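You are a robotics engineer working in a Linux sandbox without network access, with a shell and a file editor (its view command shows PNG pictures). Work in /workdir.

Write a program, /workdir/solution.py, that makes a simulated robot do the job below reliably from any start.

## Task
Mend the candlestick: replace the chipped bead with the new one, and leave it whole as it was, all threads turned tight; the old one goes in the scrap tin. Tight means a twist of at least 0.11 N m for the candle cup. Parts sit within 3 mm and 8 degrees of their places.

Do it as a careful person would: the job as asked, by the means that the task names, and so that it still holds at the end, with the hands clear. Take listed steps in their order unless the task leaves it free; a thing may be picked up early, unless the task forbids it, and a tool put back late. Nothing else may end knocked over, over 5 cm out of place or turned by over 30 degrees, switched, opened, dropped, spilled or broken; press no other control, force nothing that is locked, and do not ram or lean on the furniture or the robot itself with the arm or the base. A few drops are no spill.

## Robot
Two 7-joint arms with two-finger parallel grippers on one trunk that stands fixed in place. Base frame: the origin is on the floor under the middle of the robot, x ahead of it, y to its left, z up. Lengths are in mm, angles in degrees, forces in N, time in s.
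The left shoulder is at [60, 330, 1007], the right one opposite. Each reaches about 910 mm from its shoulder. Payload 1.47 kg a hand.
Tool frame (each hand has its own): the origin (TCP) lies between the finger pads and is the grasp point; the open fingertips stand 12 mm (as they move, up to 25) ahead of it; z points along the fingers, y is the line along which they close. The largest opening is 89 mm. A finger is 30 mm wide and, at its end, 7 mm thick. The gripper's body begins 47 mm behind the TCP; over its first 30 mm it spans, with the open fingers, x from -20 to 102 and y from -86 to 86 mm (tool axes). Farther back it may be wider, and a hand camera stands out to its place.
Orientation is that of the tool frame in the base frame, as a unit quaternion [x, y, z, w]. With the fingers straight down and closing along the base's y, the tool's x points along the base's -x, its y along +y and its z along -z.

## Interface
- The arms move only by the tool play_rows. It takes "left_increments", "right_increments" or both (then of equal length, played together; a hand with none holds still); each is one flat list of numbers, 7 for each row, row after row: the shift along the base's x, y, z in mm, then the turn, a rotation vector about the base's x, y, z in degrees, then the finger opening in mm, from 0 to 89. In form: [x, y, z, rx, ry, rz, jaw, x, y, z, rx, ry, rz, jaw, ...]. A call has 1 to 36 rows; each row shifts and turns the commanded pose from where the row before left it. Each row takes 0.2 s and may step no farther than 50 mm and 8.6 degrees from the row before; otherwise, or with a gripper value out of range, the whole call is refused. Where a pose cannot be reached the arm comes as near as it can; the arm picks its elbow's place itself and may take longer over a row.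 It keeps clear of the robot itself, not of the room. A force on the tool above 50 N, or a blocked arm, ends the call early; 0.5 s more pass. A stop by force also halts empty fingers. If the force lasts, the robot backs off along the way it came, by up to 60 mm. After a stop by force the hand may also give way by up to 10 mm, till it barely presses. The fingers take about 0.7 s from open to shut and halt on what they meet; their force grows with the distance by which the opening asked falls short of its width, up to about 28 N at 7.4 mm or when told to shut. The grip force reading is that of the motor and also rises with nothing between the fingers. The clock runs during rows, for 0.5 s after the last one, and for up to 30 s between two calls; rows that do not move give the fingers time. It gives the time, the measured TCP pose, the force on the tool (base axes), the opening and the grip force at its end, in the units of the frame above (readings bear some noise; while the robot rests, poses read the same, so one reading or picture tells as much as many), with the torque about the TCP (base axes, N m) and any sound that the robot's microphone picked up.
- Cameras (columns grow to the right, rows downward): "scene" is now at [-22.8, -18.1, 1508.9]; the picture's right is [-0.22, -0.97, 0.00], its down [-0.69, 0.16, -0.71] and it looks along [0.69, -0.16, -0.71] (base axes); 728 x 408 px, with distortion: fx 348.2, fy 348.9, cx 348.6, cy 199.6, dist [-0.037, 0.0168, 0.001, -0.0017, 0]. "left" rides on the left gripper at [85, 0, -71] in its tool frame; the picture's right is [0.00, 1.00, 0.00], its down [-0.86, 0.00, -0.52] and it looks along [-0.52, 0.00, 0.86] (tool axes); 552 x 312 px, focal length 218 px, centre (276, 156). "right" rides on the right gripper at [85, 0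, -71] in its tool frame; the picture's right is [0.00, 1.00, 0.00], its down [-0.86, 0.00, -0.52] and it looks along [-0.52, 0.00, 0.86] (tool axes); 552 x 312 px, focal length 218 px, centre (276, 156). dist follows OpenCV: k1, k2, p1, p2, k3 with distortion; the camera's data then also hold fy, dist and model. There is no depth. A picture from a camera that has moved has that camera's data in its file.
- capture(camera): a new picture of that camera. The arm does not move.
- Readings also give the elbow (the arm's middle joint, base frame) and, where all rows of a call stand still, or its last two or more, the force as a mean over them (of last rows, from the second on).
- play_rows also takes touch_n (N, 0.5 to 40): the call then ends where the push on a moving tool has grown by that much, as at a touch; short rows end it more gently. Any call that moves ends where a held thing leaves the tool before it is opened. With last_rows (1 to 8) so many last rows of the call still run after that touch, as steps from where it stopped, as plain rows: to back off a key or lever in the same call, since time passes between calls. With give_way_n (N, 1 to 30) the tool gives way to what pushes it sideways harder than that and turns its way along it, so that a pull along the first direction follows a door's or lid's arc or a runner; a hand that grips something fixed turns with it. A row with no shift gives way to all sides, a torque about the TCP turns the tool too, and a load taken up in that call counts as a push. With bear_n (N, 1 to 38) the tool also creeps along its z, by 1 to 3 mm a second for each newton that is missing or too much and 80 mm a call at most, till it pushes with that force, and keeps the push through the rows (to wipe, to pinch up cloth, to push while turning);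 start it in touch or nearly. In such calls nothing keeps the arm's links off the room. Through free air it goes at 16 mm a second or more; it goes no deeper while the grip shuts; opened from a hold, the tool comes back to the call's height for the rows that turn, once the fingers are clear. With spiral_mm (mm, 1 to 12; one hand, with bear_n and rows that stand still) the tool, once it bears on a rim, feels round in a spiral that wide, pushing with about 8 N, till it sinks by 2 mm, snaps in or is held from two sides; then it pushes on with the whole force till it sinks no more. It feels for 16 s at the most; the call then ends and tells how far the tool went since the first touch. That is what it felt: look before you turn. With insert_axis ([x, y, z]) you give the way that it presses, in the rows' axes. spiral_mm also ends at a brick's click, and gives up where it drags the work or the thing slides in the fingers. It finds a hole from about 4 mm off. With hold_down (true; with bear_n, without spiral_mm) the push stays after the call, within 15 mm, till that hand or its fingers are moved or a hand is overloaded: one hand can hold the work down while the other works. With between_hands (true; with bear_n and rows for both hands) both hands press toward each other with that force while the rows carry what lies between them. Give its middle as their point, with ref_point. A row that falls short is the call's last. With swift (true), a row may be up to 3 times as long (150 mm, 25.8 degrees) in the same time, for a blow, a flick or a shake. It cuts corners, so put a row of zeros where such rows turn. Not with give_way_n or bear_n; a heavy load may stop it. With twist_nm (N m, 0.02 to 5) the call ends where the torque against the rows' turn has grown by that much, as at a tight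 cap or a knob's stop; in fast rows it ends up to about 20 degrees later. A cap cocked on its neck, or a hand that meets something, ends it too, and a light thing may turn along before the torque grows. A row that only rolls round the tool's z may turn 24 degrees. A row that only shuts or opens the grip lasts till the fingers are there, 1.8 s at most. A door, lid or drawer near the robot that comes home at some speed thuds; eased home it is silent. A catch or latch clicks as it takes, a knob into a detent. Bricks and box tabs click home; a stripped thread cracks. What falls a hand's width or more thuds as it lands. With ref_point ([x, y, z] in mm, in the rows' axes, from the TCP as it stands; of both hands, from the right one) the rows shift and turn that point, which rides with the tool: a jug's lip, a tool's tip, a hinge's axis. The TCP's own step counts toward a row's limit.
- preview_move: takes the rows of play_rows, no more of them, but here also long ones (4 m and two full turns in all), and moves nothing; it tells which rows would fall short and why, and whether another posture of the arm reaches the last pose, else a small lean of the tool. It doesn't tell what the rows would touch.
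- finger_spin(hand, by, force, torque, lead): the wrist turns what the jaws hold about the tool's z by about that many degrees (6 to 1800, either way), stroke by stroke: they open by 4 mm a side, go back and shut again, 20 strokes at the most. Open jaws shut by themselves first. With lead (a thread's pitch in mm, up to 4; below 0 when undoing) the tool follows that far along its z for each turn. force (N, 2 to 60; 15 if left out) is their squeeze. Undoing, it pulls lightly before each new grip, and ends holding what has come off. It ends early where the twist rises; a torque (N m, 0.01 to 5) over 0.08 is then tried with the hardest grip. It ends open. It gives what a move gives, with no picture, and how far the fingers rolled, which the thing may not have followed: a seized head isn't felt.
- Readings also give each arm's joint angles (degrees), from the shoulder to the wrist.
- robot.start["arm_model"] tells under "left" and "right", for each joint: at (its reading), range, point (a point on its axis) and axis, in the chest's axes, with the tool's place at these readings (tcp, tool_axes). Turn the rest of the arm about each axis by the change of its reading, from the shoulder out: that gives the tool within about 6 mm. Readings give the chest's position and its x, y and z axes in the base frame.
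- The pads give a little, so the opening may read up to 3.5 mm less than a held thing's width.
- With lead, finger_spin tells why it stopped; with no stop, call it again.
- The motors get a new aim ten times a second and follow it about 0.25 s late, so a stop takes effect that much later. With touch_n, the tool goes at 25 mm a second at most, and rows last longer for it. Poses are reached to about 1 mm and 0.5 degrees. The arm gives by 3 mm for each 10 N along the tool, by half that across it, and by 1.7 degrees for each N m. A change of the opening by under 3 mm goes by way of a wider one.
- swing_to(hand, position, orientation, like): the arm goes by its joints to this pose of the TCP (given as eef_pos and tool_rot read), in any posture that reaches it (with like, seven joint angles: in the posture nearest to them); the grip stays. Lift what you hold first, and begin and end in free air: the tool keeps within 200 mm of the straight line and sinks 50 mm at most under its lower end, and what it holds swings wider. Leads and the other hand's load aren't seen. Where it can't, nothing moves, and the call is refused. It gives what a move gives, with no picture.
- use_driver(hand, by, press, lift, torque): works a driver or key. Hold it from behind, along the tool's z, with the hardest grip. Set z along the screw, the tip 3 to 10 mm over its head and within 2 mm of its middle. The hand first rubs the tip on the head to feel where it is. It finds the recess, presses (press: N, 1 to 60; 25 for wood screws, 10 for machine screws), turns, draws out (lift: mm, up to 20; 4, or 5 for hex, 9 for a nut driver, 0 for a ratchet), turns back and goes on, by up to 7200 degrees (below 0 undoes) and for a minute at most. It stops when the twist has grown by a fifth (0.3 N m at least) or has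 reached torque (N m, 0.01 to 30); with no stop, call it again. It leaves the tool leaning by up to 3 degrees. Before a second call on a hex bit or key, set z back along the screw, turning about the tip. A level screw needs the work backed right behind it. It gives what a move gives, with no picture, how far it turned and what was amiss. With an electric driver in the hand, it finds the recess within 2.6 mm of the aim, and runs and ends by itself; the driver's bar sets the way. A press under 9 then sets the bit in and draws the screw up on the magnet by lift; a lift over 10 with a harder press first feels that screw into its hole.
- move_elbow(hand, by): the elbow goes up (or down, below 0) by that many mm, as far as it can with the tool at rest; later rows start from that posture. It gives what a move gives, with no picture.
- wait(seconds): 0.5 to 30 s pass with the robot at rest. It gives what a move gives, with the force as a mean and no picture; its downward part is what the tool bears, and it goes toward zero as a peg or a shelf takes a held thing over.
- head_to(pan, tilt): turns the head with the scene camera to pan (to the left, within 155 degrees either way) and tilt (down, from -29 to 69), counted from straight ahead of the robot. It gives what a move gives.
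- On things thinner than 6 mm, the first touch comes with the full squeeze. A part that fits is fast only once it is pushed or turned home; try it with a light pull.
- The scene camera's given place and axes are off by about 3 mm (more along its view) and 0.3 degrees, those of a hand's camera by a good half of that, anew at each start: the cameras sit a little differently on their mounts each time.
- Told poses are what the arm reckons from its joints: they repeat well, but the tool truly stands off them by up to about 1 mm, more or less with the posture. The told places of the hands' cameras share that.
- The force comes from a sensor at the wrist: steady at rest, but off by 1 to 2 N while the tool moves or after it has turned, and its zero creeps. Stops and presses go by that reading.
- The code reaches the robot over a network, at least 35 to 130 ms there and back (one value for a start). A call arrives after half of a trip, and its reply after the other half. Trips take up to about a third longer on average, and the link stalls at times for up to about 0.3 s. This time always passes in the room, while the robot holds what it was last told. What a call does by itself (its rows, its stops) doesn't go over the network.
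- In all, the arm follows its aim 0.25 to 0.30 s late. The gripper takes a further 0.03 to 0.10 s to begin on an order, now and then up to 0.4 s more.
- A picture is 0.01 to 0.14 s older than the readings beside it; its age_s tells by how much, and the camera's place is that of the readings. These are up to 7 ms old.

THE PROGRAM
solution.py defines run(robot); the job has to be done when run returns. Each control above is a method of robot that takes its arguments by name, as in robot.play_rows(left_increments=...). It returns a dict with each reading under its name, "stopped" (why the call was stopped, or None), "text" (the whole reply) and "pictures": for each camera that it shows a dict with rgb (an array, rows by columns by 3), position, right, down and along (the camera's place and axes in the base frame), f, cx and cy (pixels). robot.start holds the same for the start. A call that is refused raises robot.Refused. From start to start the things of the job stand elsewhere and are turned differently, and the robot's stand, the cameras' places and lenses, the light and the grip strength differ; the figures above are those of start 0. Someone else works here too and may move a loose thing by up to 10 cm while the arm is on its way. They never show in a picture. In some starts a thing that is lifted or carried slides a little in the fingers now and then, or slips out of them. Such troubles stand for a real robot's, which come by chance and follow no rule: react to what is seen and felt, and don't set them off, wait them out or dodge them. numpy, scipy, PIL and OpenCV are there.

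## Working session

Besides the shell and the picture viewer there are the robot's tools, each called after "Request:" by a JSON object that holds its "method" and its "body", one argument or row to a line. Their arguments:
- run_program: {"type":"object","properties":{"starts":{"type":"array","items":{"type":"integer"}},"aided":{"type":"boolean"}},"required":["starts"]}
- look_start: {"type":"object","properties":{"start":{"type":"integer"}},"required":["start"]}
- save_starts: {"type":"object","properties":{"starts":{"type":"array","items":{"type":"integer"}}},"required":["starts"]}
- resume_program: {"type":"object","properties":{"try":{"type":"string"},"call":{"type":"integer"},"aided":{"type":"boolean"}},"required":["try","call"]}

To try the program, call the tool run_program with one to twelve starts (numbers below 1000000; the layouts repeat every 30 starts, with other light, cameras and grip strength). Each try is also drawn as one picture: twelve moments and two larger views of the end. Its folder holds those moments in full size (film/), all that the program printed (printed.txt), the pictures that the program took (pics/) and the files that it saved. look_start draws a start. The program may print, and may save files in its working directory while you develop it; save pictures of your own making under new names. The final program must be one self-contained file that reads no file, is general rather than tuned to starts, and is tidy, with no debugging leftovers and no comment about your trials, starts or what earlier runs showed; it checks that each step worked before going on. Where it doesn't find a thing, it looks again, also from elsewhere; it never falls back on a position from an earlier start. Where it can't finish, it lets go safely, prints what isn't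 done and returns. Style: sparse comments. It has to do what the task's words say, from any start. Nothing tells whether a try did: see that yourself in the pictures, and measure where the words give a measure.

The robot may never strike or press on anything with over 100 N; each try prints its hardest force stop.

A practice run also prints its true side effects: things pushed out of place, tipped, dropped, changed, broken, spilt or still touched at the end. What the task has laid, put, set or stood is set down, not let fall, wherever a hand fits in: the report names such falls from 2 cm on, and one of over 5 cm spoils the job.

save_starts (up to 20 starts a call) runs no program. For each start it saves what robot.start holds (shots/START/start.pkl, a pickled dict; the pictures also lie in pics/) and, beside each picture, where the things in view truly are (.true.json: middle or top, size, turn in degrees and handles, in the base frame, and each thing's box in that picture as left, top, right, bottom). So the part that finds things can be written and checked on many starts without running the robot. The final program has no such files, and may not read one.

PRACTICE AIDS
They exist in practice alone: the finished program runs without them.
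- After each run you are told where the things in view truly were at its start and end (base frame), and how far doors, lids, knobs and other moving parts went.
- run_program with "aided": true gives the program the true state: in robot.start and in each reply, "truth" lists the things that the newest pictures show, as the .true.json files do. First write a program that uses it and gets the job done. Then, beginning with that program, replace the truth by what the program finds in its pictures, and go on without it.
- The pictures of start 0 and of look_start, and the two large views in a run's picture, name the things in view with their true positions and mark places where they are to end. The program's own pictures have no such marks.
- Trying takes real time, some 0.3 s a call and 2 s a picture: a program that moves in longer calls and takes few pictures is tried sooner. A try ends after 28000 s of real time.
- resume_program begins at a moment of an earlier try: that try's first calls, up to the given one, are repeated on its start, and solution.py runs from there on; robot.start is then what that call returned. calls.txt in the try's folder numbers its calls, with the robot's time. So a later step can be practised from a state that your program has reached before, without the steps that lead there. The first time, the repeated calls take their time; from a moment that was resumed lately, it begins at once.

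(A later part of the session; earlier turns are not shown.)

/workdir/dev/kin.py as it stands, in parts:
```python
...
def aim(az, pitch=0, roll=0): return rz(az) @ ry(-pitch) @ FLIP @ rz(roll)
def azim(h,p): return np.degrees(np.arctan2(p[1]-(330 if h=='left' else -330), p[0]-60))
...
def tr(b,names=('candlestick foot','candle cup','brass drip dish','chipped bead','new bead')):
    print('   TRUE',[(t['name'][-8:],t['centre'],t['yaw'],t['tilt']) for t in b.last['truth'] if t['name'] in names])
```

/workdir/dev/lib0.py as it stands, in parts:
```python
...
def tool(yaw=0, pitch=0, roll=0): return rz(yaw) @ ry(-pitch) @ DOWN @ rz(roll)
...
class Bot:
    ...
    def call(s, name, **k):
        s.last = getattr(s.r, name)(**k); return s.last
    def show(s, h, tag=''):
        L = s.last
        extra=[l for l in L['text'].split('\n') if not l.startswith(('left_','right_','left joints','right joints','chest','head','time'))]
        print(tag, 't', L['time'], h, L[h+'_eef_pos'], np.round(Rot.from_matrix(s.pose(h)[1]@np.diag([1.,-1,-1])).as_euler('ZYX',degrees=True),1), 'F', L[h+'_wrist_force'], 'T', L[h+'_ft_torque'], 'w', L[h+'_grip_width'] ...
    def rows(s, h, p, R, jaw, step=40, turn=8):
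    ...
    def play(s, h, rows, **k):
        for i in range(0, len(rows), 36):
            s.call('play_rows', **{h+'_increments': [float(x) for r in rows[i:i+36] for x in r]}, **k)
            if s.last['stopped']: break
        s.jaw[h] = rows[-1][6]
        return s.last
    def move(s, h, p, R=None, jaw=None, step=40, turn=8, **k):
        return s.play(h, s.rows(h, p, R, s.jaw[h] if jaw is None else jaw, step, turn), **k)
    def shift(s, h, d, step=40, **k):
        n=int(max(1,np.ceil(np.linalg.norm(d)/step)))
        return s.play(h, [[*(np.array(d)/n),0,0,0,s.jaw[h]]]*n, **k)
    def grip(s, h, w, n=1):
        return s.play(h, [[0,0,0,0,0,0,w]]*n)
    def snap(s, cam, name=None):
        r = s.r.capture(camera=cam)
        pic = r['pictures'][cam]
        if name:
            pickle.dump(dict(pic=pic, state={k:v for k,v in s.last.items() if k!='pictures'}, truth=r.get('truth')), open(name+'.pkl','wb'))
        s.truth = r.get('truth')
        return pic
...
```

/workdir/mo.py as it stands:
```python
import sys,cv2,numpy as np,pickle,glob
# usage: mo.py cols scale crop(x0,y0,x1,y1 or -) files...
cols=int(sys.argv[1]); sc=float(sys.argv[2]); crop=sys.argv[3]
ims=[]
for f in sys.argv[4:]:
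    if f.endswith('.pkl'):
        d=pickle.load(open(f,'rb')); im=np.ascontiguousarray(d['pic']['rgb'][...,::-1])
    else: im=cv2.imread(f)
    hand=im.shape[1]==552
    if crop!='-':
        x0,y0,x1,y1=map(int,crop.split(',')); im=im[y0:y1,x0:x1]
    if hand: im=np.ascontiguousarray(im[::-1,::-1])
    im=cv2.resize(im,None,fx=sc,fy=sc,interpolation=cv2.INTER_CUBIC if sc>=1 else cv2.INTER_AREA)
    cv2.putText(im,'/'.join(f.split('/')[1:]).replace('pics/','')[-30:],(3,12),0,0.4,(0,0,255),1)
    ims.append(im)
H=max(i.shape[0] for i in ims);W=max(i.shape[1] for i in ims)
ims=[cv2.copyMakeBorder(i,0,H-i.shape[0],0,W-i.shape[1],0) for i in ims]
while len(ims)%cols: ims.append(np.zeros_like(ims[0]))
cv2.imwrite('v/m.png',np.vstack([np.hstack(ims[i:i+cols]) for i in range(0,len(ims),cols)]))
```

Request:
{"method": "run_program", "body": {
  "starts": [7],
  "aided": true
}}

```text
start 7: the program ran to its end; ended at 22 s after 18 calls; force stops 0; side effects: stick cup is still touched; picture: runs/005_start7/film.png
truly, at the start (base frame, mm): candlestick foot middle [543.0, 32.0, 839.0], turned -70.0 degrees; large blue bead middle [543.0, 32.0, 801.0], turned -70.0 degrees; large yellow bead middle [543.0, 32.0, 823.0], turned -70.0 degrees; large red bead middle [543.0, 32.0, 843.0], turned -70.0 degrees; large yellow bead middle [543.0, 32.0, 863.0], turned -70.0 degrees; new bead middle [536.0, 162.0, 775.0], turned -104.0 degrees; brass drip dish middle [543.0, 32.0, 907.0], turned -70.0 degrees; candle cup middle [543.0, 32.0, 929.0], turned -70.0 degrees; chipped bead middle [543.0, 32.0, 885.0], turned -70.0 degrees; stick scrap top [520.0, -124.0, 764.0], turned -69.0 degrees; scrap tin middle [520.0, -124.0, 774.0], turned -69.0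 degrees; spare bead tray middle [473.0, 274.0, 766.0], turned -71.0 degrees
truly, at the end (base frame, mm): candlestick foot middle [543.0, 32.0, 839.0], turned -70.0 degrees; large blue bead middle [543.0, 32.0, 801.0], turned -70.0 degrees; large yellow bead middle [543.0, 32.0, 823.0], turned -69.0 degrees; large red bead middle [543.0, 32.0, 843.0], turned -69.0 degrees; large yellow bead middle [543.0, 32.0, 863.0], turned -69.0 degrees; new bead middle [536.0, 162.0, 775.0], turned -104.0 degrees; brass drip dish middle [543.0, 32.0, 907.0], turned -69.0 degrees; candle cup middle [543.0, 32.0, 929.0], turned -30.0 degrees; chipped bead middle [543.0, 32.0, 885.0], turned -69.0 degrees; stick scrap top [520.0, -124.0, 764.0], turned -69.0 degrees; scrap tin middle [520.0, -124.0, 774.0], turned -69.0 degrees; spare bead tray middle [473.0, 274.0, 766.0], turned -71.0 degrees; small flowered vase middle [699.0, 303.0, 789.0], turned -150.0 degrees; green and gold bead strand middle [853.0, 53.0, 764.0]; gold and rainbow bead strand middle [837.0, 176.0, 762.0]; white and gold bead strand middle [853.0, -90.0, 765.0]
-70.0, 0), ('new bead', [536.0, 162.0, 775.0], -104.0, 0), ('rip dish', [543.0, 32.0, 907.0], -70.0, 0), ('ndle cup', [543.0, 32.0, 929.0], -60.0, 0), ('ped bead', [543.0, 32.0, 885.0], -70.0, 0)]
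turn t 16.6 left [542.7, 31.4, 946.6] [-16.6   0.1   0.2] F [3.1, -2.2, 2.5] T [0.02, 0.36, -0.05] w 26.5 g 28.3 q [34 20 -3 95  1 66 14] None []
   TRUE [('ick foot', [543.0, 32.0, 839.0], -70.0, 0), ('new bead', [536.0, 162.0, 775.0], -104.0, 0), ('rip dish', [543.0, 32.0, 907.0], -70.0, 0), ('ndle cup', [543.0, 32.0, 929.0], -55.0, 0), ('ped bead', [543.0, 32.0, 885.0], -70.0, 0)]
turn t 17.6 left [542.7, 31.4, 946.6] [-11.8   0.1   0.1] F [3.6, -1.7, 2.4] T [0.0, 0.4, -0.02] w 26.5 g 28.1 q [35 20 -4 95  1 66 19] None []
   TRUE [('ick foot', [543.0, 32.0, 839.0], -70.0, 0), ('new bead', [536.0, 162.0, 775.0], -104.0, 0), ('rip dish', [543.0, 32.0, 907.0], -69.0, 0), ('ndle cup', [543.0, 32.0, 929.0], -50.0, 0), ('ped bead', [543.0, 32.0, 885.0], -69.0, 0)]
turn t 18.7 left [542.7, 31.5, 946.7] [-6.5  0.1  0.1] F [3.2, -2.4, 2.3] T [0.04, 0.37, -0.04] w 26.5 g 28.1 q [35 20 -4 95  1 66 24] None []
   TRUE [('ick foot', [543.0, 32.0, 839.0], -70.0, 0), ('new bead', [536.0, 162.0, 775.0], -104.0, 0), ('rip dish', [543.0, 32.0, 907.0], -69.0, 0), ('ndle cup', [543.0, 32.0, 929.0], -45.0, 0), ('ped bead', [543.0, 32.0, 885.0], -69.0, 0)]
turn t 19.7 left [542.6, 31.5, 946.7] [-1.5  0.1  0.1] F [3.1, -2.8, 2.4] T [0.06, 0.39, -0.03] w 26.5 g 28.0 q [36 20 -5 95  2 66 29] None []
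   TRUE [('ick foot', [543.0, 32.0, 839.0], -70.0, 0), ('new bead', [536.0, 162.0, 775.0], -104.0, 0), ('rip dish', [543.0, 32.0, 907.0], -69.0, 0), ('ndle cup', [543.0, 32.0, 929.0], -40.0, 0), ('ped bead', [543.0, 32.0, 885.0], -69.0, 0)]
turn t 20.8 left [542.7, 31.5, 946.7] [3.3 0.5 0.1] F [2.6, -2.1, 2.3] T [0.01, 0.29, -0.03] w 26.5 g 28.0 q [36 20 -5 94  2 66 34] None []
   TRUE [('ick foot', [543.0, 32.0, 839.0], -70.0, 0), ('new bead', [536.0, 162.0, 775.0], -104.0, 0), ('rip dish', [543.0, 32.0, 907.0], -69.0, 0), ('ndle cup', [543.0, 32.0, 929.0], -35.0, 0), ('ped bead', [543.0, 32.0, 885.0], -69.0, 0)]
turn t 21.8 left [542.7, 31.5, 946.7] [8.6 0.3 0.1] F [3.1, -2.2, 2.2] T [-0.01, 0.36, -0.05] w 26.5 g 27.2 q [37 20 -6 95  2 66 39] None []
   TRUE [('ick foot', [543.0, 32.0, 839.0], -70.0, 0), ('new bead', [536.0, 162.0, 775.0], -104.0, 0), ('rip dish', [543.0, 32.0, 907.0], -69.0, 0), ('ndle cup', [543.0, 32.0, 929.0], -30.0, 0), ('ped bead', [543.0, 32.0, 885.0], -69.0, 0)]
```

```bash
cd /workdir; R=$(ls -d runs/*|tail -1); cat $R/printed.txt; python3 mo.py 3 2.2 166,20,386,312 $R/a.pkl $R/b.pkl $R/c.pkl
```

```text
 t 6.2 left [542.8, 31.8, 1050.2] [-31.8  -0.1  -0.1] F [2.2, 0.6, 2.5] T [-0.03, 0.31, 0.0] w 88.8 g 0.0 q [33 18 -2 80  1 82  0] None []
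 t 9.7 right [480.3, -56.7, 951.6] [-124.8   49.8    0.3] F [0.2, 0.2, 0.4] T [-0.05, 0.04, -0.01] w 88.8 g 0.1 q [ 108  -29  -91  144  -69   -6 -158] None []
 t 11.7 left [543.0, 32.6, 946.2] [-31.3   0.3   0.3] F [2.4, 0.4, 2.2] T [0.0, 0.35, 0.0] w 50.0 g 0.1 q [33 20 -1 95  0 66  0] None []
grip t 13.1 left [542.7, 31.3, 946.6] [-31.4   0.2   0.2] F [3.0, -2.1, 2.2] T [0.02, 0.36, 0.01] w 26.5 g 28.2 q [33 20 -1 95  0 66  0] None []
   TRUE [('ick foot', [543.0, 32.0, 839.0], -70.0, 0), ('new bead', [536.0, 162.0, 775.0], -104.0, 0), ('rip dish', [543.0, 32.0, 907.0], -70.0, 0), ('ndle cup', [543.0, 32.0, 929.0], -70.0, 0), ('ped bead', [543.0, 32.0, 885.0], -70.0, 0)]
turn t 14.5 left [542.7, 31.3, 946.6] [-26.7   0.2   0.2] F [3.0, -2.0, 2.3] T [-0.02, 0.33, -0.04] w 26.5 g 27.9 q [33 20 -2 95  0 66  5] None []
   TRUE [('ick foot', [543.0, 32.0, 839.0], -70.0, 0), ('new bead', [536.0, 162.0, 775.0], -104.0, 0), ('rip dish', [543.0, 32.0, 907.0], -70.0, 0), ('ndle cup', [543.0, 32.0, 929.0], -65.0, 0), ('ped bead', [543.0, 32.0, 885.0], -70.0, 0)]
turn t 15.6 left [542.7, 31.4, 946.6] [-21.6   0.    0.2] F [3.3, -2.2, 2.4] T [0.0, 0.41, -0.04] w 26.5 g 28.4 q [34 20 -2 95  1 66 10] None []
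   TRUE [('ick foot', [543.0, 32.0, 839.0], -70.0, 0), ('new bead', [536.0, 162.0, 775.0], -104.0, 0), ('rip dish', [543.0, 32.0, 907.0], -70.0, 0), ('ndle cup', [543.0, 32.0, 929.0], -60.0, 0), ('ped bead', [543.0, 32.0, 885.0], -70.0, 0)]
turn t 16.6 left [542.7, 31.4, 946.6] [-16.6   0.1   0.2] F [3.1, -2.2, 2.5] T [0.02, 0.36, -0.05] w 26.5 g 28.3 q [34 20 -3 95  1 66 14] None []
   TRUE [('ick foot', [543.0, 32.0, 839.0], -70.0, 0), ('new bead', [536.0, 162.0, 775.0], -104.0, 0), ('rip dish', [543.0, 32.0, 907.0], -70.0, 0), ('ndle cup', [543.0, 32.0, 929.0], -55.0, 0), ('ped bead', [543.0, 32.0, 885.0], -70.0, 0)]
turn t 17.6 left [542.7, 31.4, 946.6] [-11.8   0.1   0.1] F [3.6, -1.7, 2.4] T [0.0, 0.4, -0.02] w 26.5 g 28.1 q [35 20 -4 95  1 66 19] None []
   TRUE [('ick foot', [543.0, 32.0, 839.0], -70.0, 0), ('new bead', [536.0, 162.0, 775.0], -104.0, 0), ('rip dish', [543.0, 32.0, 907.0], -69.0, 0), ('ndle cup', [543.0, 32.0, 929.0], -50.0, 0), ('ped bead', [543.0, 32.0, 885.0], -69.0, 0)]
turn t 18.7 left [542.7, 31.5, 946.7] [-6.5  0.1  0.1] F [3.2, -2.4, 2.3] T [0.04, 0.37, -0.04] w 26.5 g 28.1 q [35 20 -4 95  1 66 24] None []
   TRUE [('ick foot', [543.0, 32.0, 839.0], -70.0, 0), ('new bead', [536.0, 162.0, 775.0], -104.0, 0), ('rip dish', [543.0, 32.0, 907.0], -69.0, 0), ('ndle cup', [543.0, 32.0, 929.0], -45.0, 0), ('ped bead', [543.0, 32.0, 885.0], -69.0, 0)]
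turn t 19.7 left [542.6, 31.5, 946.7] [-1.5  0.1  0.1] F [3.1, -2.8, 2.4] T [0.06, 0.39, -0.03] w 26.5 g 28.0 q [36 20 -5 95  2 66 29] None []
   TRUE [('ick foot', [543.0, 32.0, 839.0], -70.0, 0), ('new bead', [536.0, 162.0, 775.0], -104.0, 0), ('rip dish', [543.0, 32.0, 907.0], -69.0, 0), ('ndle cup', [543.0, 32.0, 929.0], -40.0, 0), ('ped bead', [543.0, 32.0, 885.0], -69.0, 0)]
turn t 20.8 left [542.7, 31.5, 946.7] [3.3 0.5 0.1] F [2.6, -2.1, 2.3] T [0.01, 0.29, -0.03] w 26.5 g 28.0 q [36 20 -5 94  2 66 34] None []
   TRUE [('ick foot', [543.0, 32.0, 839.0], -70.0, 0), ('new bead', [536.0, 162.0, 775.0], -104.0, 0), ('rip dish', [543.0, 32.0, 907.0], -69.0, 0), ('ndle cup', [543.0, 32.0, 929.0], -35.0, 0), ('ped bead', [543.0, 32.0, 885.0], -69.0, 0)]
turn t 21.8 left [542.7, 31.5, 946.7] [8.6 0.3 0.1] F [3.1, -2.2, 2.2] T [-0.01, 0.36, -0.05] w 26.5 g 27.2 q [37 20 -6 95  2 66 39] None []
   TRUE [('ick foot', [543.0, 32.0, 839.0], -70.0, 0), ('new bead', [536.0, 162.0, 775.0], -104.0, 0), ('rip dish', [543.0, 32.0, 907.0], -69.0, 0), ('ndle cup', [543.0, 32.0, 929.0], -30.0, 0), ('ped bead', [543.0, 32.0, 885.0], -69.0, 0)]
```

View /workdir/v/m.png

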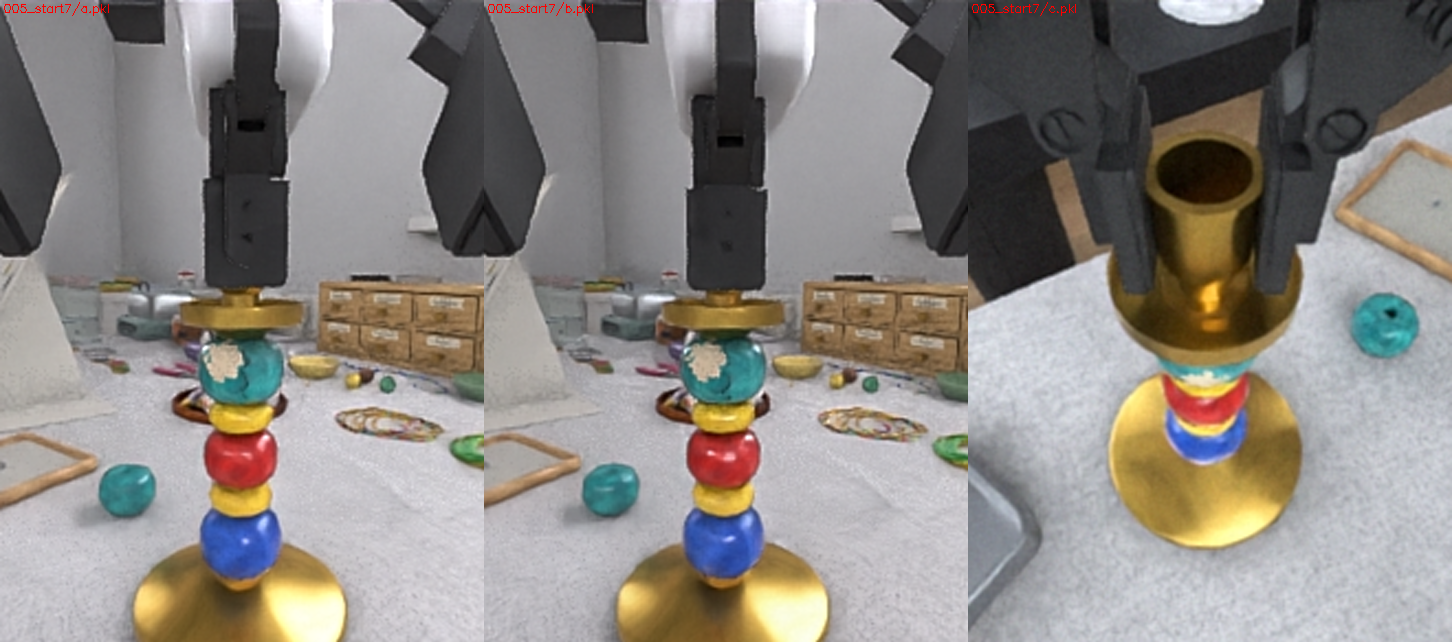

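```bash
cd /workdir; cat >> dev/kin.py <<'E'
import builtins
def print(*a):
    with open('log.txt','a') as f: builtins.print(*a,file=f)
E
cat > dev/e3.py <<'E'
def run(robot):
    b = Bot(robot); h='left'
    b.snap('right')
    for i in range(12):
        r=b.call('finger_spin',hand=h,by=-360,lead=-1.0,force=15); b.show(h,'spin'); tr(b,('candlestick foot','candle cup'))
        if r[h+'_grip_width']<29: break
    b.snap('right','a'); b.jaw[h]=0
    b.shift(h,[0,0,10],step=2,touch_n=3); b.show(h); tr(b,('candlestick foot','candle cup'))
    b.snap('right','b'); b.snap(h,'c')
E
cat dev/lib0.py dev/kin.py dev/e3.py > solution.py
```

```text
(no output)
```

Request:
{"method": "resume_program", "body": {
  "try": "runs/005_start7",
  "call": 18,
  "aided": true
}}

```text
start 7: the program ran to its end; ended at 241 s after 11 calls; force stops 0; side effects: stick cup is still touched; picture: runs/006_start7/film.png
truly, at the start (base frame, mm): candlestick foot middle [543.0, 32.0, 839.0], turned -70.0 degrees; large blue bead middle [543.0, 32.0, 801.0], turned -70.0 degrees; large yellow bead middle [543.0, 32.0, 823.0], turned -70.0 degrees; large red bead middle [543.0, 32.0, 843.0], turned -70.0 degrees; large yellow bead middle [543.0, 32.0, 863.0], turned -70.0 degrees; new bead middle [536.0, 162.0, 775.0], turned -104.0 degrees; brass drip dish middle [543.0, 32.0, 907.0], turned -70.0 degrees; candle cup middle [543.0, 32.0, 929.0], turned -70.0 degrees; chipped bead middle [543.0, 32.0, 885.0], turned -70.0 degrees; stick scrap top [520.0, -124.0, 764.0], turned -69.0 degrees; scrap tin middle [520.0, -124.0, 774.0], turned -69.0 degrees; spare bead tray middle [473.0, 274.0, 766.0], turned -71.0 degrees
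truly, at the end (base frame, mm): candlestick foot middle [542.0, 31.0, 839.0], turned -68.0 degrees; large blue bead middle [542.0, 31.0, 801.0], turned -68.0 degrees; large yellow bead middle [542.0, 31.0, 823.0], turned -68.0 degrees; large red bead middle [542.0, 31.0, 843.0], turned -68.0 degrees; large yellow bead middle [542.0, 31.0, 863.0], turned -68.0 degrees; new bead middle [536.0, 162.0, 775.0], turned -104.0 degrees; brass drip dish middle [542.0, 31.0, 907.0], turned -68.0 degrees; candle cup middle [542.0, 30.0, 950.0], turned -34.0 degrees; chipped bead middle [542.0, 31.0, 885.0], turned -68.0 degrees; stick scrap top [520.0, -124.0, 764.0], turned -69.0 degrees; scrap tin middle [520.0, -124.0, 774.0], turned -69.0 degrees; polished cabochon stone middle [675.0, -170.0, 765.0], turned -90.0 degrees; spare bead tray middle [473.0, 274.0, 766.0], turned -71.0 degrees; polished cabochon stone middle [700.0, -210.0, 765.0], turned -90.0 degrees; round medallion blank middle [670.0, -255.0, 762.0], turned -90.0 degrees; small flowered vase middle [699.0, 303.0, 789.0], turned -150.0 degrees
```

```bash
cd /workdir; R=$(ls -d runs/*|tail -1); cat $R/log.txt; python3 mo.py 3 2.5 186,130,366,312 $R/a.pkl $R/b.pkl $R/c.pkl
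```

```text
spin t 57.9 left [542.8, 31.8, 947.6] [ 8.6  0.8 -0.1] F [2.6, 0.6, 2.1] T [-0.03, 0.36, -0.02] w 40.5 g 0.1 q [31 20  0 94  0 66 40] None ['fingers rolled: -360.0', 'strokes: 4']
   TRUE [('ick foot', [543.0, 32.0, 839.0], -70.0, 0), ('ndle cup', [543.0, 32.0, 930.0], -31.0, 0)]
spin t 94.1 left [542.8, 31.7, 949.3] [ 9.3  1.3 -0.4] F [2.6, 0.4, 2.3] T [0.01, 0.36, -0.01] w 40.5 g 0.1 q [28 20  4 94  0 67 41] None ['fingers rolled: -360.0', 'strokes: 4']
   TRUE [('ick foot', [543.0, 32.0, 839.0], -70.0, 0), ('ndle cup', [543.0, 32.0, 931.0], -33.0, 0)]
spin t 130.8 left [542.7, 31.4, 950.0] [ 9.8  1.3 -0.1] F [2.5, 0.5, 2.3] T [0.0, 0.33, -0.01] w 40.0 g 0.0 q [27 20  6 93 -1 67 42] None ['fingers rolled: -360.0', 'strokes: 4']
   TRUE [('ick foot', [542.0, 31.0, 839.0], -69.0, 0), ('ndle cup', [542.0, 31.0, 932.0], -34.0, 0)]
spin t 167.2 left [542.2, 31.1, 951.3] [10.2  1.6 -0.2] F [2.4, 0.4, 2.2] T [0.0, 0.34, -0.02] w 39.2 g 0.2 q [26 20  7 93 -1 68 43] None ['fingers rolled: -360.0', 'strokes: 4']
   TRUE [('ick foot', [542.0, 31.0, 839.0], -69.0, 0), ('ndle cup', [542.0, 31.0, 933.0], -34.0, 0)]
spin t 204.9 left [542.8, 31.2, 952.0] [10.6  1.3 -0.1] F [2.5, 0.4, 2.3] T [0.01, 0.35, -0.01] w 40.0 g 0.0 q [25 20  7 93 -2 68 43] None ['fingers rolled: -360.0', 'strokes: 4']
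   TRUE [('ick foot', [542.0, 31.0, 839.0], -69.0, 0), ('ndle cup', [542.0, 31.0, 934.0], -34.0, 0)]
spin t 239.0 left [542.3, 30.5, 958.3] [10.7  1.6  0.1] F [2.5, 0.3, 1.4] T [0.01, 0.34, -0.02] w 25.9 g 27.6 q [25 20  7 92 -2 69 44] it has come off its thread and is still held ['fingers rolled: -360.0', 'strokes: 4', 'stopped: it has come off its thread and is still held']
   TRUE [('ick foot', [542.0, 31.0, 839.0], -68.0, 0), ('ndle cup', [542.0, 31.0, 940.0], -34.0, 1)]
 t 240.8 left [542.4, 30.4, 968.6] [10.7  1.6  0.1] F [-0.2, 0.2, -0.5] T [-0.03, -0.03, -0.01] w 25.9 g 28.1 q [25 20  7 91 -2 71 44] None []
   TRUE [('ick foot', [542.0, 31.0, 839.0], -68.0, 0), ('ndle cup', [542.0, 30.0, 950.0], -34.0, 1)]
```

View /workdir/v/m.png

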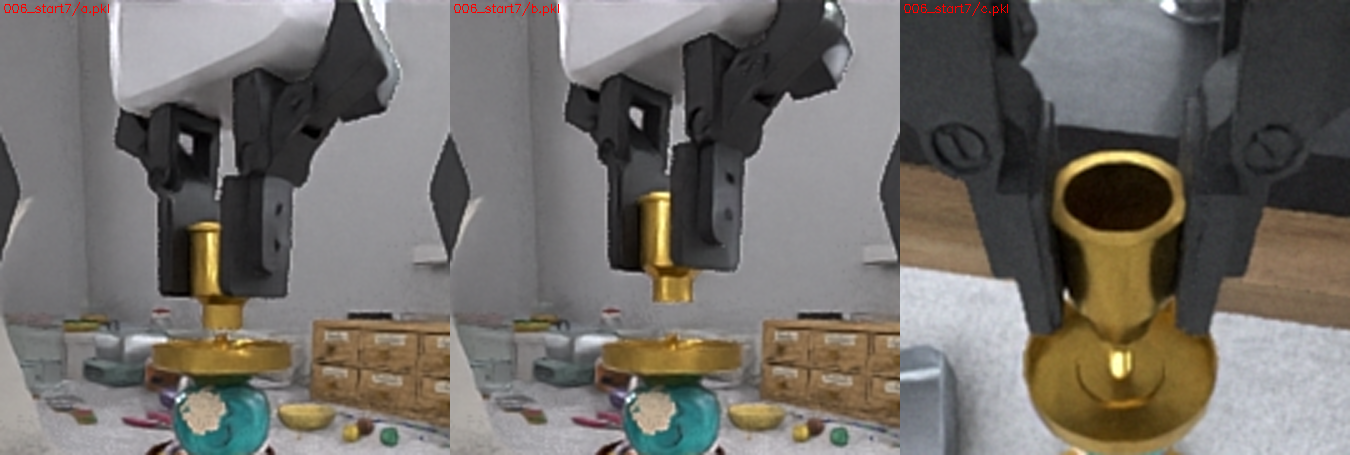

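```bash
cd /workdir; tail -3 runs/006_start7/calls.txt; cat > dev/e4.py <<'E'
def run(robot):
    b = Bot(robot); h='left'; b.jaw[h]=0
    c=np.array([542.3,31.2,0]); a=azim(h,c); R=aim(a)
    def down(d):
        b.shift(h,[0,0,-d],step=1,touch_n=3); b.show(h,'down')
    A=np.array([640,130,0]); B=np.array([650,220,0])
    b.move(h,A+[0,0,970],R); b.move(h,A+[0,0,805],R); down(15); b.grip(h,50); b.snap(h,'cup0'); b.shift(h,[0,0,50]); b.snap(h,'cup1'); tr(b)
    b.move(h,A+[0,0,980],R); b.move(h,c+[0,0,980],R,80); b.snap(h,'dish0')
    b.move(h,c+[0,0,924],R,80); b.snap(h,'dish1'); b.grip(h,0); b.show(h,'dish'); b.snap(h,'dish2'); b.snap('right','dish3')
    b.shift(h,[0,0,25],step=4,touch_n=4); b.show(h); b.shift(h,[0,0,15]); b.snap(h,'dish4'); b.snap('right','dish5'); tr(b)
    b.move(h,B+[0,0,965],R); b.move(h,B+[0,0,792],R); down(15); b.grip(h,80); b.shift(h,[0,0,50]); b.snap(h,'dish6'); tr(b)
    b.move(h,B+[0,0,980],R); b.move(h,c+[0,0,980],R,70); b.move(h,c+[0,0,940],R,70);b.snap(h,'bead0')
    b.move(h,c+[0,0,898],R,70); b.grip(h,0); b.show(h,'bead'); b.snap(h,'bead1'); b.snap('right','bead2')
    b.shift(h,[0,0,55],step=4,touch_n=4); b.show(h); b.shift(h,[0,0,15]); b.snap(h,'bead3'); b.snap('right','bead4'); tr(b)
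E
cat dev/lib0.py dev/kin.py dev/e4.py > solution.py
```

```text
27 240.8 s play_rows
28 240.9 s capture
29 241.0 s capture
```

Request:
{"method": "resume_program", "body": {
  "try": "runs/006_start7",
  "call": 29,
  "aided": true
}}

```text
start 7: the program ran to its end; ended at 282 s after 37 calls; force stops 0; side effects: stick chipped is still touched; picture: runs/007_start7/film.png
truly, at the start (base frame, mm): candlestick foot middle [543.0, 32.0, 839.0], turned -70.0 degrees; large blue bead middle [543.0, 32.0, 801.0], turned -70.0 degrees; large yellow bead middle [543.0, 32.0, 823.0], turned -70.0 degrees; large red bead middle [543.0, 32.0, 843.0], turned -70.0 degrees; large yellow bead middle [543.0, 32.0, 863.0], turned -70.0 degrees; new bead middle [536.0, 162.0, 775.0], turned -104.0 degrees; brass drip dish middle [543.0, 32.0, 907.0], turned -70.0 degrees; candle cup middle [543.0, 32.0, 929.0], turned -70.0 degrees; chipped bead middle [543.0, 32.0, 885.0], turned -70.0 degrees; stick scrap top [520.0, -124.0, 764.0], turned -69.0 degrees; scrap tin middle [520.0, -124.0, 774.0], turned -69.0 degrees; spare bead tray middle [473.0, 274.0, 766.0], turned -71.0 degrees
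truly, at the end (base frame, mm): candlestick foot middle [542.0, 31.0, 839.0], turned -68.0 degrees; large blue bead middle [542.0, 31.0, 801.0], turned -68.0 degrees; large yellow bead middle [542.0, 31.0, 823.0], turned -68.0 degrees; large red bead middle [542.0, 31.0, 843.0], turned -68.0 degrees; large yellow bead middle [542.0, 31.0, 863.0], turned -68.0 degrees; new bead middle [536.0, 162.0, 775.0], turned -104.0 degrees; brass drip dish middle [650.0, 221.0, 767.0], turned -68.0 degrees; candle cup middle [640.0, 129.0, 779.0], turned -76.0 degrees; chipped bead middle [542.0, 31.0, 901.0], turned -67.0 degrees; stick scrap top [520.0, -124.0, 764.0], turned -69.0 degrees; scrap tin middle [520.0, -124.0, 774.0], turned -69.0 degrees; spare bead tray middle [473.0, 274.0, 766.0], turned -71.0 degrees; small flowered vase middle [699.0, 303.0, 789.0], turned -150.0 degrees; green and gold bead strand middle [853.0, 53.0, 764.0]; gold and rainbow bead strand middle [837.0, 176.0, 762.0]; white and gold bead strand middle [853.0, -90.0, 765.0]
truly, parts that move: tape measure rewind button slides from 0 (shut) to 1 (open) mm: -0 at the start, -0 to -0 on the way, -0 at the end
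```

```bash
cd /workdir; R=$(ls -d runs/*|tail -1); cat $R/log.txt; python3 mo.py 5 2 196,130,356,312 $R/cup?.pkl $R/dish?.pkl $R/bead?.pkl; tail -2 $R/calls.txt
```

```text
down t 247.2 left [639.9, 129.2, 797.5] [-32.    0.    0.1] F [0.1, 0.1, 0.4] T [-0.02, 0.03, 0.01] w 25.9 g 27.8 q [13 39  8 91 -7 51 -9] stopped in row 10 (left hand): the force on the tool changed by as much as was asked; the commanded pose now lies on the row's line, as far along as the tool got ["stopped in row 10 (left hand): the force on the tool changed by as much as was asked; the commanded pose now lies on the row's line, as far along as the tool got"]
   TRUE [('ick foot', [542.0, 31.0, 839.0], -68.0, 0), ('new bead', [536.0, 162.0, 775.0], -104.0, 0), ('rip dish', [542.0, 31.0, 907.0], -68.0, 0), ('ndle cup', [640.0, 129.0, 779.0], -76.0, 0), ('ped bead', [542.0, 31.0, 885.0], -68.0, 0)]
dish t 256.7 left [541.4, 31.4, 923.6] [-31.8   0.1  -0. ] F [-0.2, -0.1, 0.1] T [-0.01, -0.01, 0.01] w 55.1 g 27.6 q [21 21 13 97 -5 62  4] None []
 t 258.9 left [541.7, 31.5, 949.1] [-31.8   0.1   0.1] F [-0.2, 0.0, -1.1] T [0.0, -0.01, -0.02] w 55.1 g 28.5 q [21 20 13 95 -5 66  3] None []
   TRUE [('ick foot', [542.0, 31.0, 839.0], -68.0, 0), ('new bead', [536.0, 162.0, 775.0], -104.0, 0), ('rip dish', [542.0, 31.0, 947.0], -68.0, 0), ('ndle cup', [640.0, 129.0, 779.0], -76.0, 0), ('ped bead', [542.0, 31.0, 885.0], -68.0, 0)]
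down t 267.6 left [650.1, 220.7, 783.9] [-31.7  -0.1  -0.2] F [0.0, -0.2, 0.1] T [0.03, 0.0, 0.01] w 55.1 g 27.8 q [  6  38   6  95  -4  47 -18] stopped in row 12 (left hand): the force on the tool changed by as much as was asked; the commanded pose now lies on the row's line, as far along as the tool got ["stopped in row 12 (left hand): the force on the tool changed by as much as was asked; the commanded pose now lies on the row's line, as far along as the tool got"]
   TRUE [('ick foot', [542.0, 31.0, 839.0], -68.0, 0), ('new bead', [536.0, 162.0, 775.0], -104.0, 0), ('rip dish', [650.0, 221.0, 767.0], -68.0, 0), ('ndle cup', [640.0, 129.0, 779.0], -76.0, 0), ('ped bead', [542.0, 31.0, 885.0], -68.0, 0)]
bead t 279.1 left [541.6, 31.4, 898.1] [-31.5  -0.2  -0.2] F [-0.4, -1.3, 0.3] T [0.01, -0.02, 0.0] w 38.1 g 28.3 q [ 20  22  13 100  -6  58   4] None []
 t 280.5 left [541.6, 31.5, 898.3] [-31.5  -0.2  -0.2] F [0.1, -1.0, 0.2] T [-0.03, 0.01, 0.0] w 38.1 g 27.7 q [ 20  22  13 100  -6  58   4] stopped in row 3 (left hand): the force on the tool changed by as much as was asked; the commanded pose now lies on the row's line, as far along as the tool got ["stopped in row 3 (left hand): the force on the tool changed by as much as was asked; the commanded pose now lies on the row's line, as far along as the tool got"]
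   TRUE [('ick foot', [542.0, 31.0, 839.0], -68.0, 0), ('new bead', [536.0, 162.0, 775.0], -104.0, 0), ('rip dish', [650.0, 221.0, 767.0], -68.0, 0), ('ndle cup', [640.0, 129.0, 779.0], -76.0, 0), ('ped bead', [542.0, 31.0, 901.0], -67.0, 0)]
65 281.4 s capture
66 281.5 s capture
```

View /workdir/v/m.png

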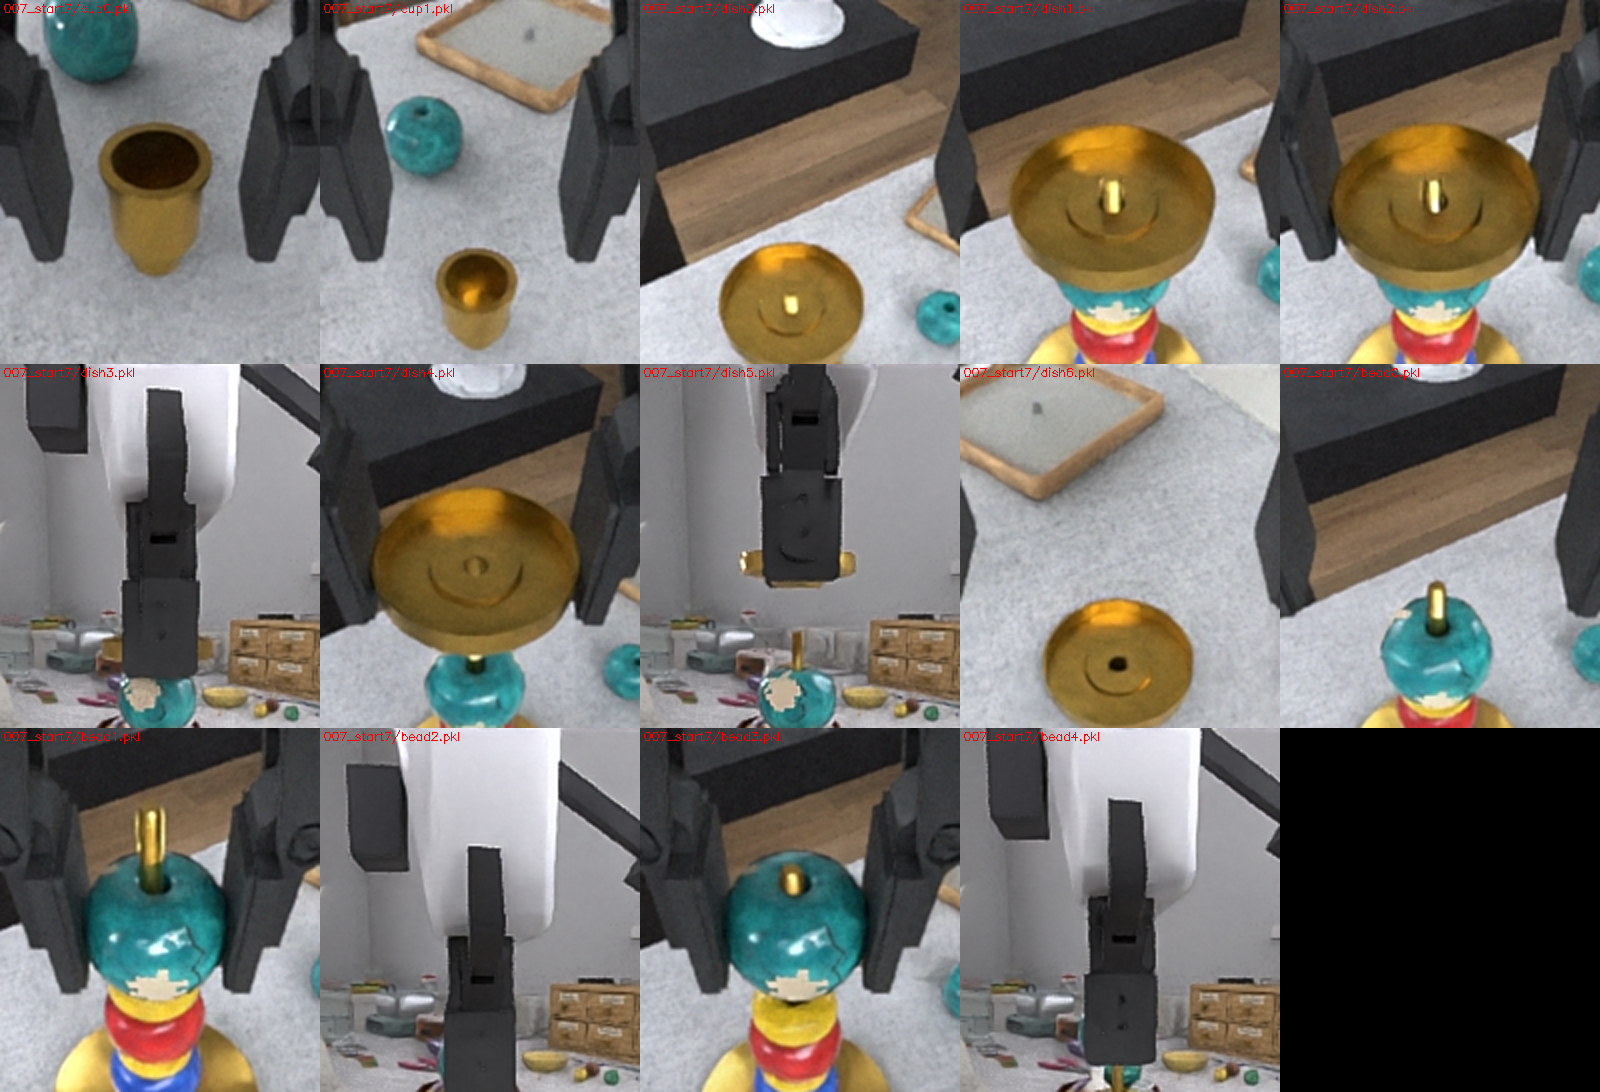

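```bash
cd /workdir; python3 - <<'E'
s=open('dev/lib0.py').read()
s=s.replace("L['stopped'], extra)","[e[:90] for e in extra])")
open('dev/lib0.py','w').write(s)
E
cat > dev/e5.py <<'E'
def run(robot):
    b = Bot(robot)
    c = np.array([543., 32, 0]); N=('candlestick foot','candle cup')
    h='left'; a=azim(h,c)
    b.move('right',[350,-300,1120],tool())
    b.move(h,c+[0,0,1000],aim(a-130),jaw=45); b.show(h)
    b.move(h,c+[0,0,950],aim(a-130),jaw=45); b.move(h,c+[-0.4,-0.6,948],aim(a-130),jaw=45); b.show(h)
    b.grip(h,0); b.show(h,'grip'); tr(b,N)
    for i in range(4):
        b.shift(h,[0,0,1]); b.show(h,'up')
    tr(b,N)
    b.shift(h,[0,0,-4]); b.show(h,'dn')
    for i in range(6):
        b.play(h,[[0,0,0,0,0,-2,0]]); b.show(h,'turn'); tr(b,N)
    for i in range(9):
        q=b.last[h+'_joint angles'][6]; T=165-q
        b.play(h,[[0,0,T/360/14,0,0,T/14,0]]*14); b.show(h,'stroke'); tr(b,N)
        f0=b.last[h+'_wrist_force'][2]
        b.shift(h,[0,0,1.2]); b.show(h,'pull')
        if f0-b.last[h+'_wrist_force'][2]<1.5:
            b.shift(h,[0,0,3]); b.show(h,'pull'); tr(b,N)
            if f0-b.last[h+'_wrist_force'][2]<2: break
            b.shift(h,[0,0,-3])
        b.play(h,[[0,0,-1.2,0,0,0,0],[0,0,0,0,0,0,38]]+[[0,0,0,0,0,-330/14,38]]*14+[[0,0,0,0,0,0,0]]); b.show(h,'regrip')
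    b.shift(h,[0,0,15]); b.show(h,'off'); tr(b,N)
E
cat dev/lib0.py dev/kin.py dev/e5.py > solution.py
```

```text
(no output)
```

Request:
{"method": "run_program", "body": {
  "starts": [7],
  "aided": true
}}

```text
start 7: the program ran to its end; ended at 83 s after 42 calls; force stops 0; side effects: stick cup is still touched; picture: runs/008_start7/film.png
truly, at the start (base frame, mm): candlestick foot middle [543.0, 32.0, 839.0], turned -70.0 degrees; large blue bead middle [543.0, 32.0, 801.0], turned -70.0 degrees; large yellow bead middle [543.0, 32.0, 823.0], turned -70.0 degrees; large red bead middle [543.0, 32.0, 843.0], turned -70.0 degrees; large yellow bead middle [543.0, 32.0, 863.0], turned -70.0 degrees; new bead middle [536.0, 162.0, 775.0], turned -104.0 degrees; brass drip dish middle [543.0, 32.0, 907.0], turned -70.0 degrees; candle cup middle [543.0, 32.0, 929.0], turned -70.0 degrees; chipped bead middle [543.0, 32.0, 885.0], turned -70.0 degrees; stick scrap top [520.0, -124.0, 764.0], turned -69.0 degrees; scrap tin middle [520.0, -124.0, 774.0], turned -69.0 degrees; spare bead tray middle [473.0, 274.0, 766.0], turned -71.0 degrees
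truly, at the end (base frame, mm): candlestick foot middle [543.0, 32.0, 839.0], turned -73.0 degrees; large blue bead middle [543.0, 32.0, 801.0], turned -73.0 degrees; large yellow bead middle [543.0, 32.0, 823.0], turned -73.0 degrees; large red bead middle [543.0, 32.0, 843.0], turned -73.0 degrees; large yellow bead middle [543.0, 32.0, 863.0], turned -73.0 degrees; new bead middle [536.0, 162.0, 775.0], turned -104.0 degrees; brass drip dish middle [543.0, 32.0, 907.0], turned -73.0 degrees; candle cup middle [543.0, 31.0, 954.0], turned 50.0 degrees; chipped bead middle [543.0, 32.0, 885.0], turned -73.0 degrees; stick scrap top [520.0, -124.0, 764.0], turned -69.0 degrees; scrap tin middle [520.0, -124.0, 774.0], turned -69.0 degrees; polished cabochon stone middle [675.0, -170.0, 765.0], turned -90.0 degrees; spare bead tray middle [473.0, 274.0, 766.0], turned -71.0 degrees; polished cabochon stone middle [700.0, -210.0, 765.0], turned -90.0 degrees; small flowered vase middle [699.0, 303.0, 789.0], turned -150.0 degrees; green and gold bead strand middle [853.0, 53.0, 764.0]
```

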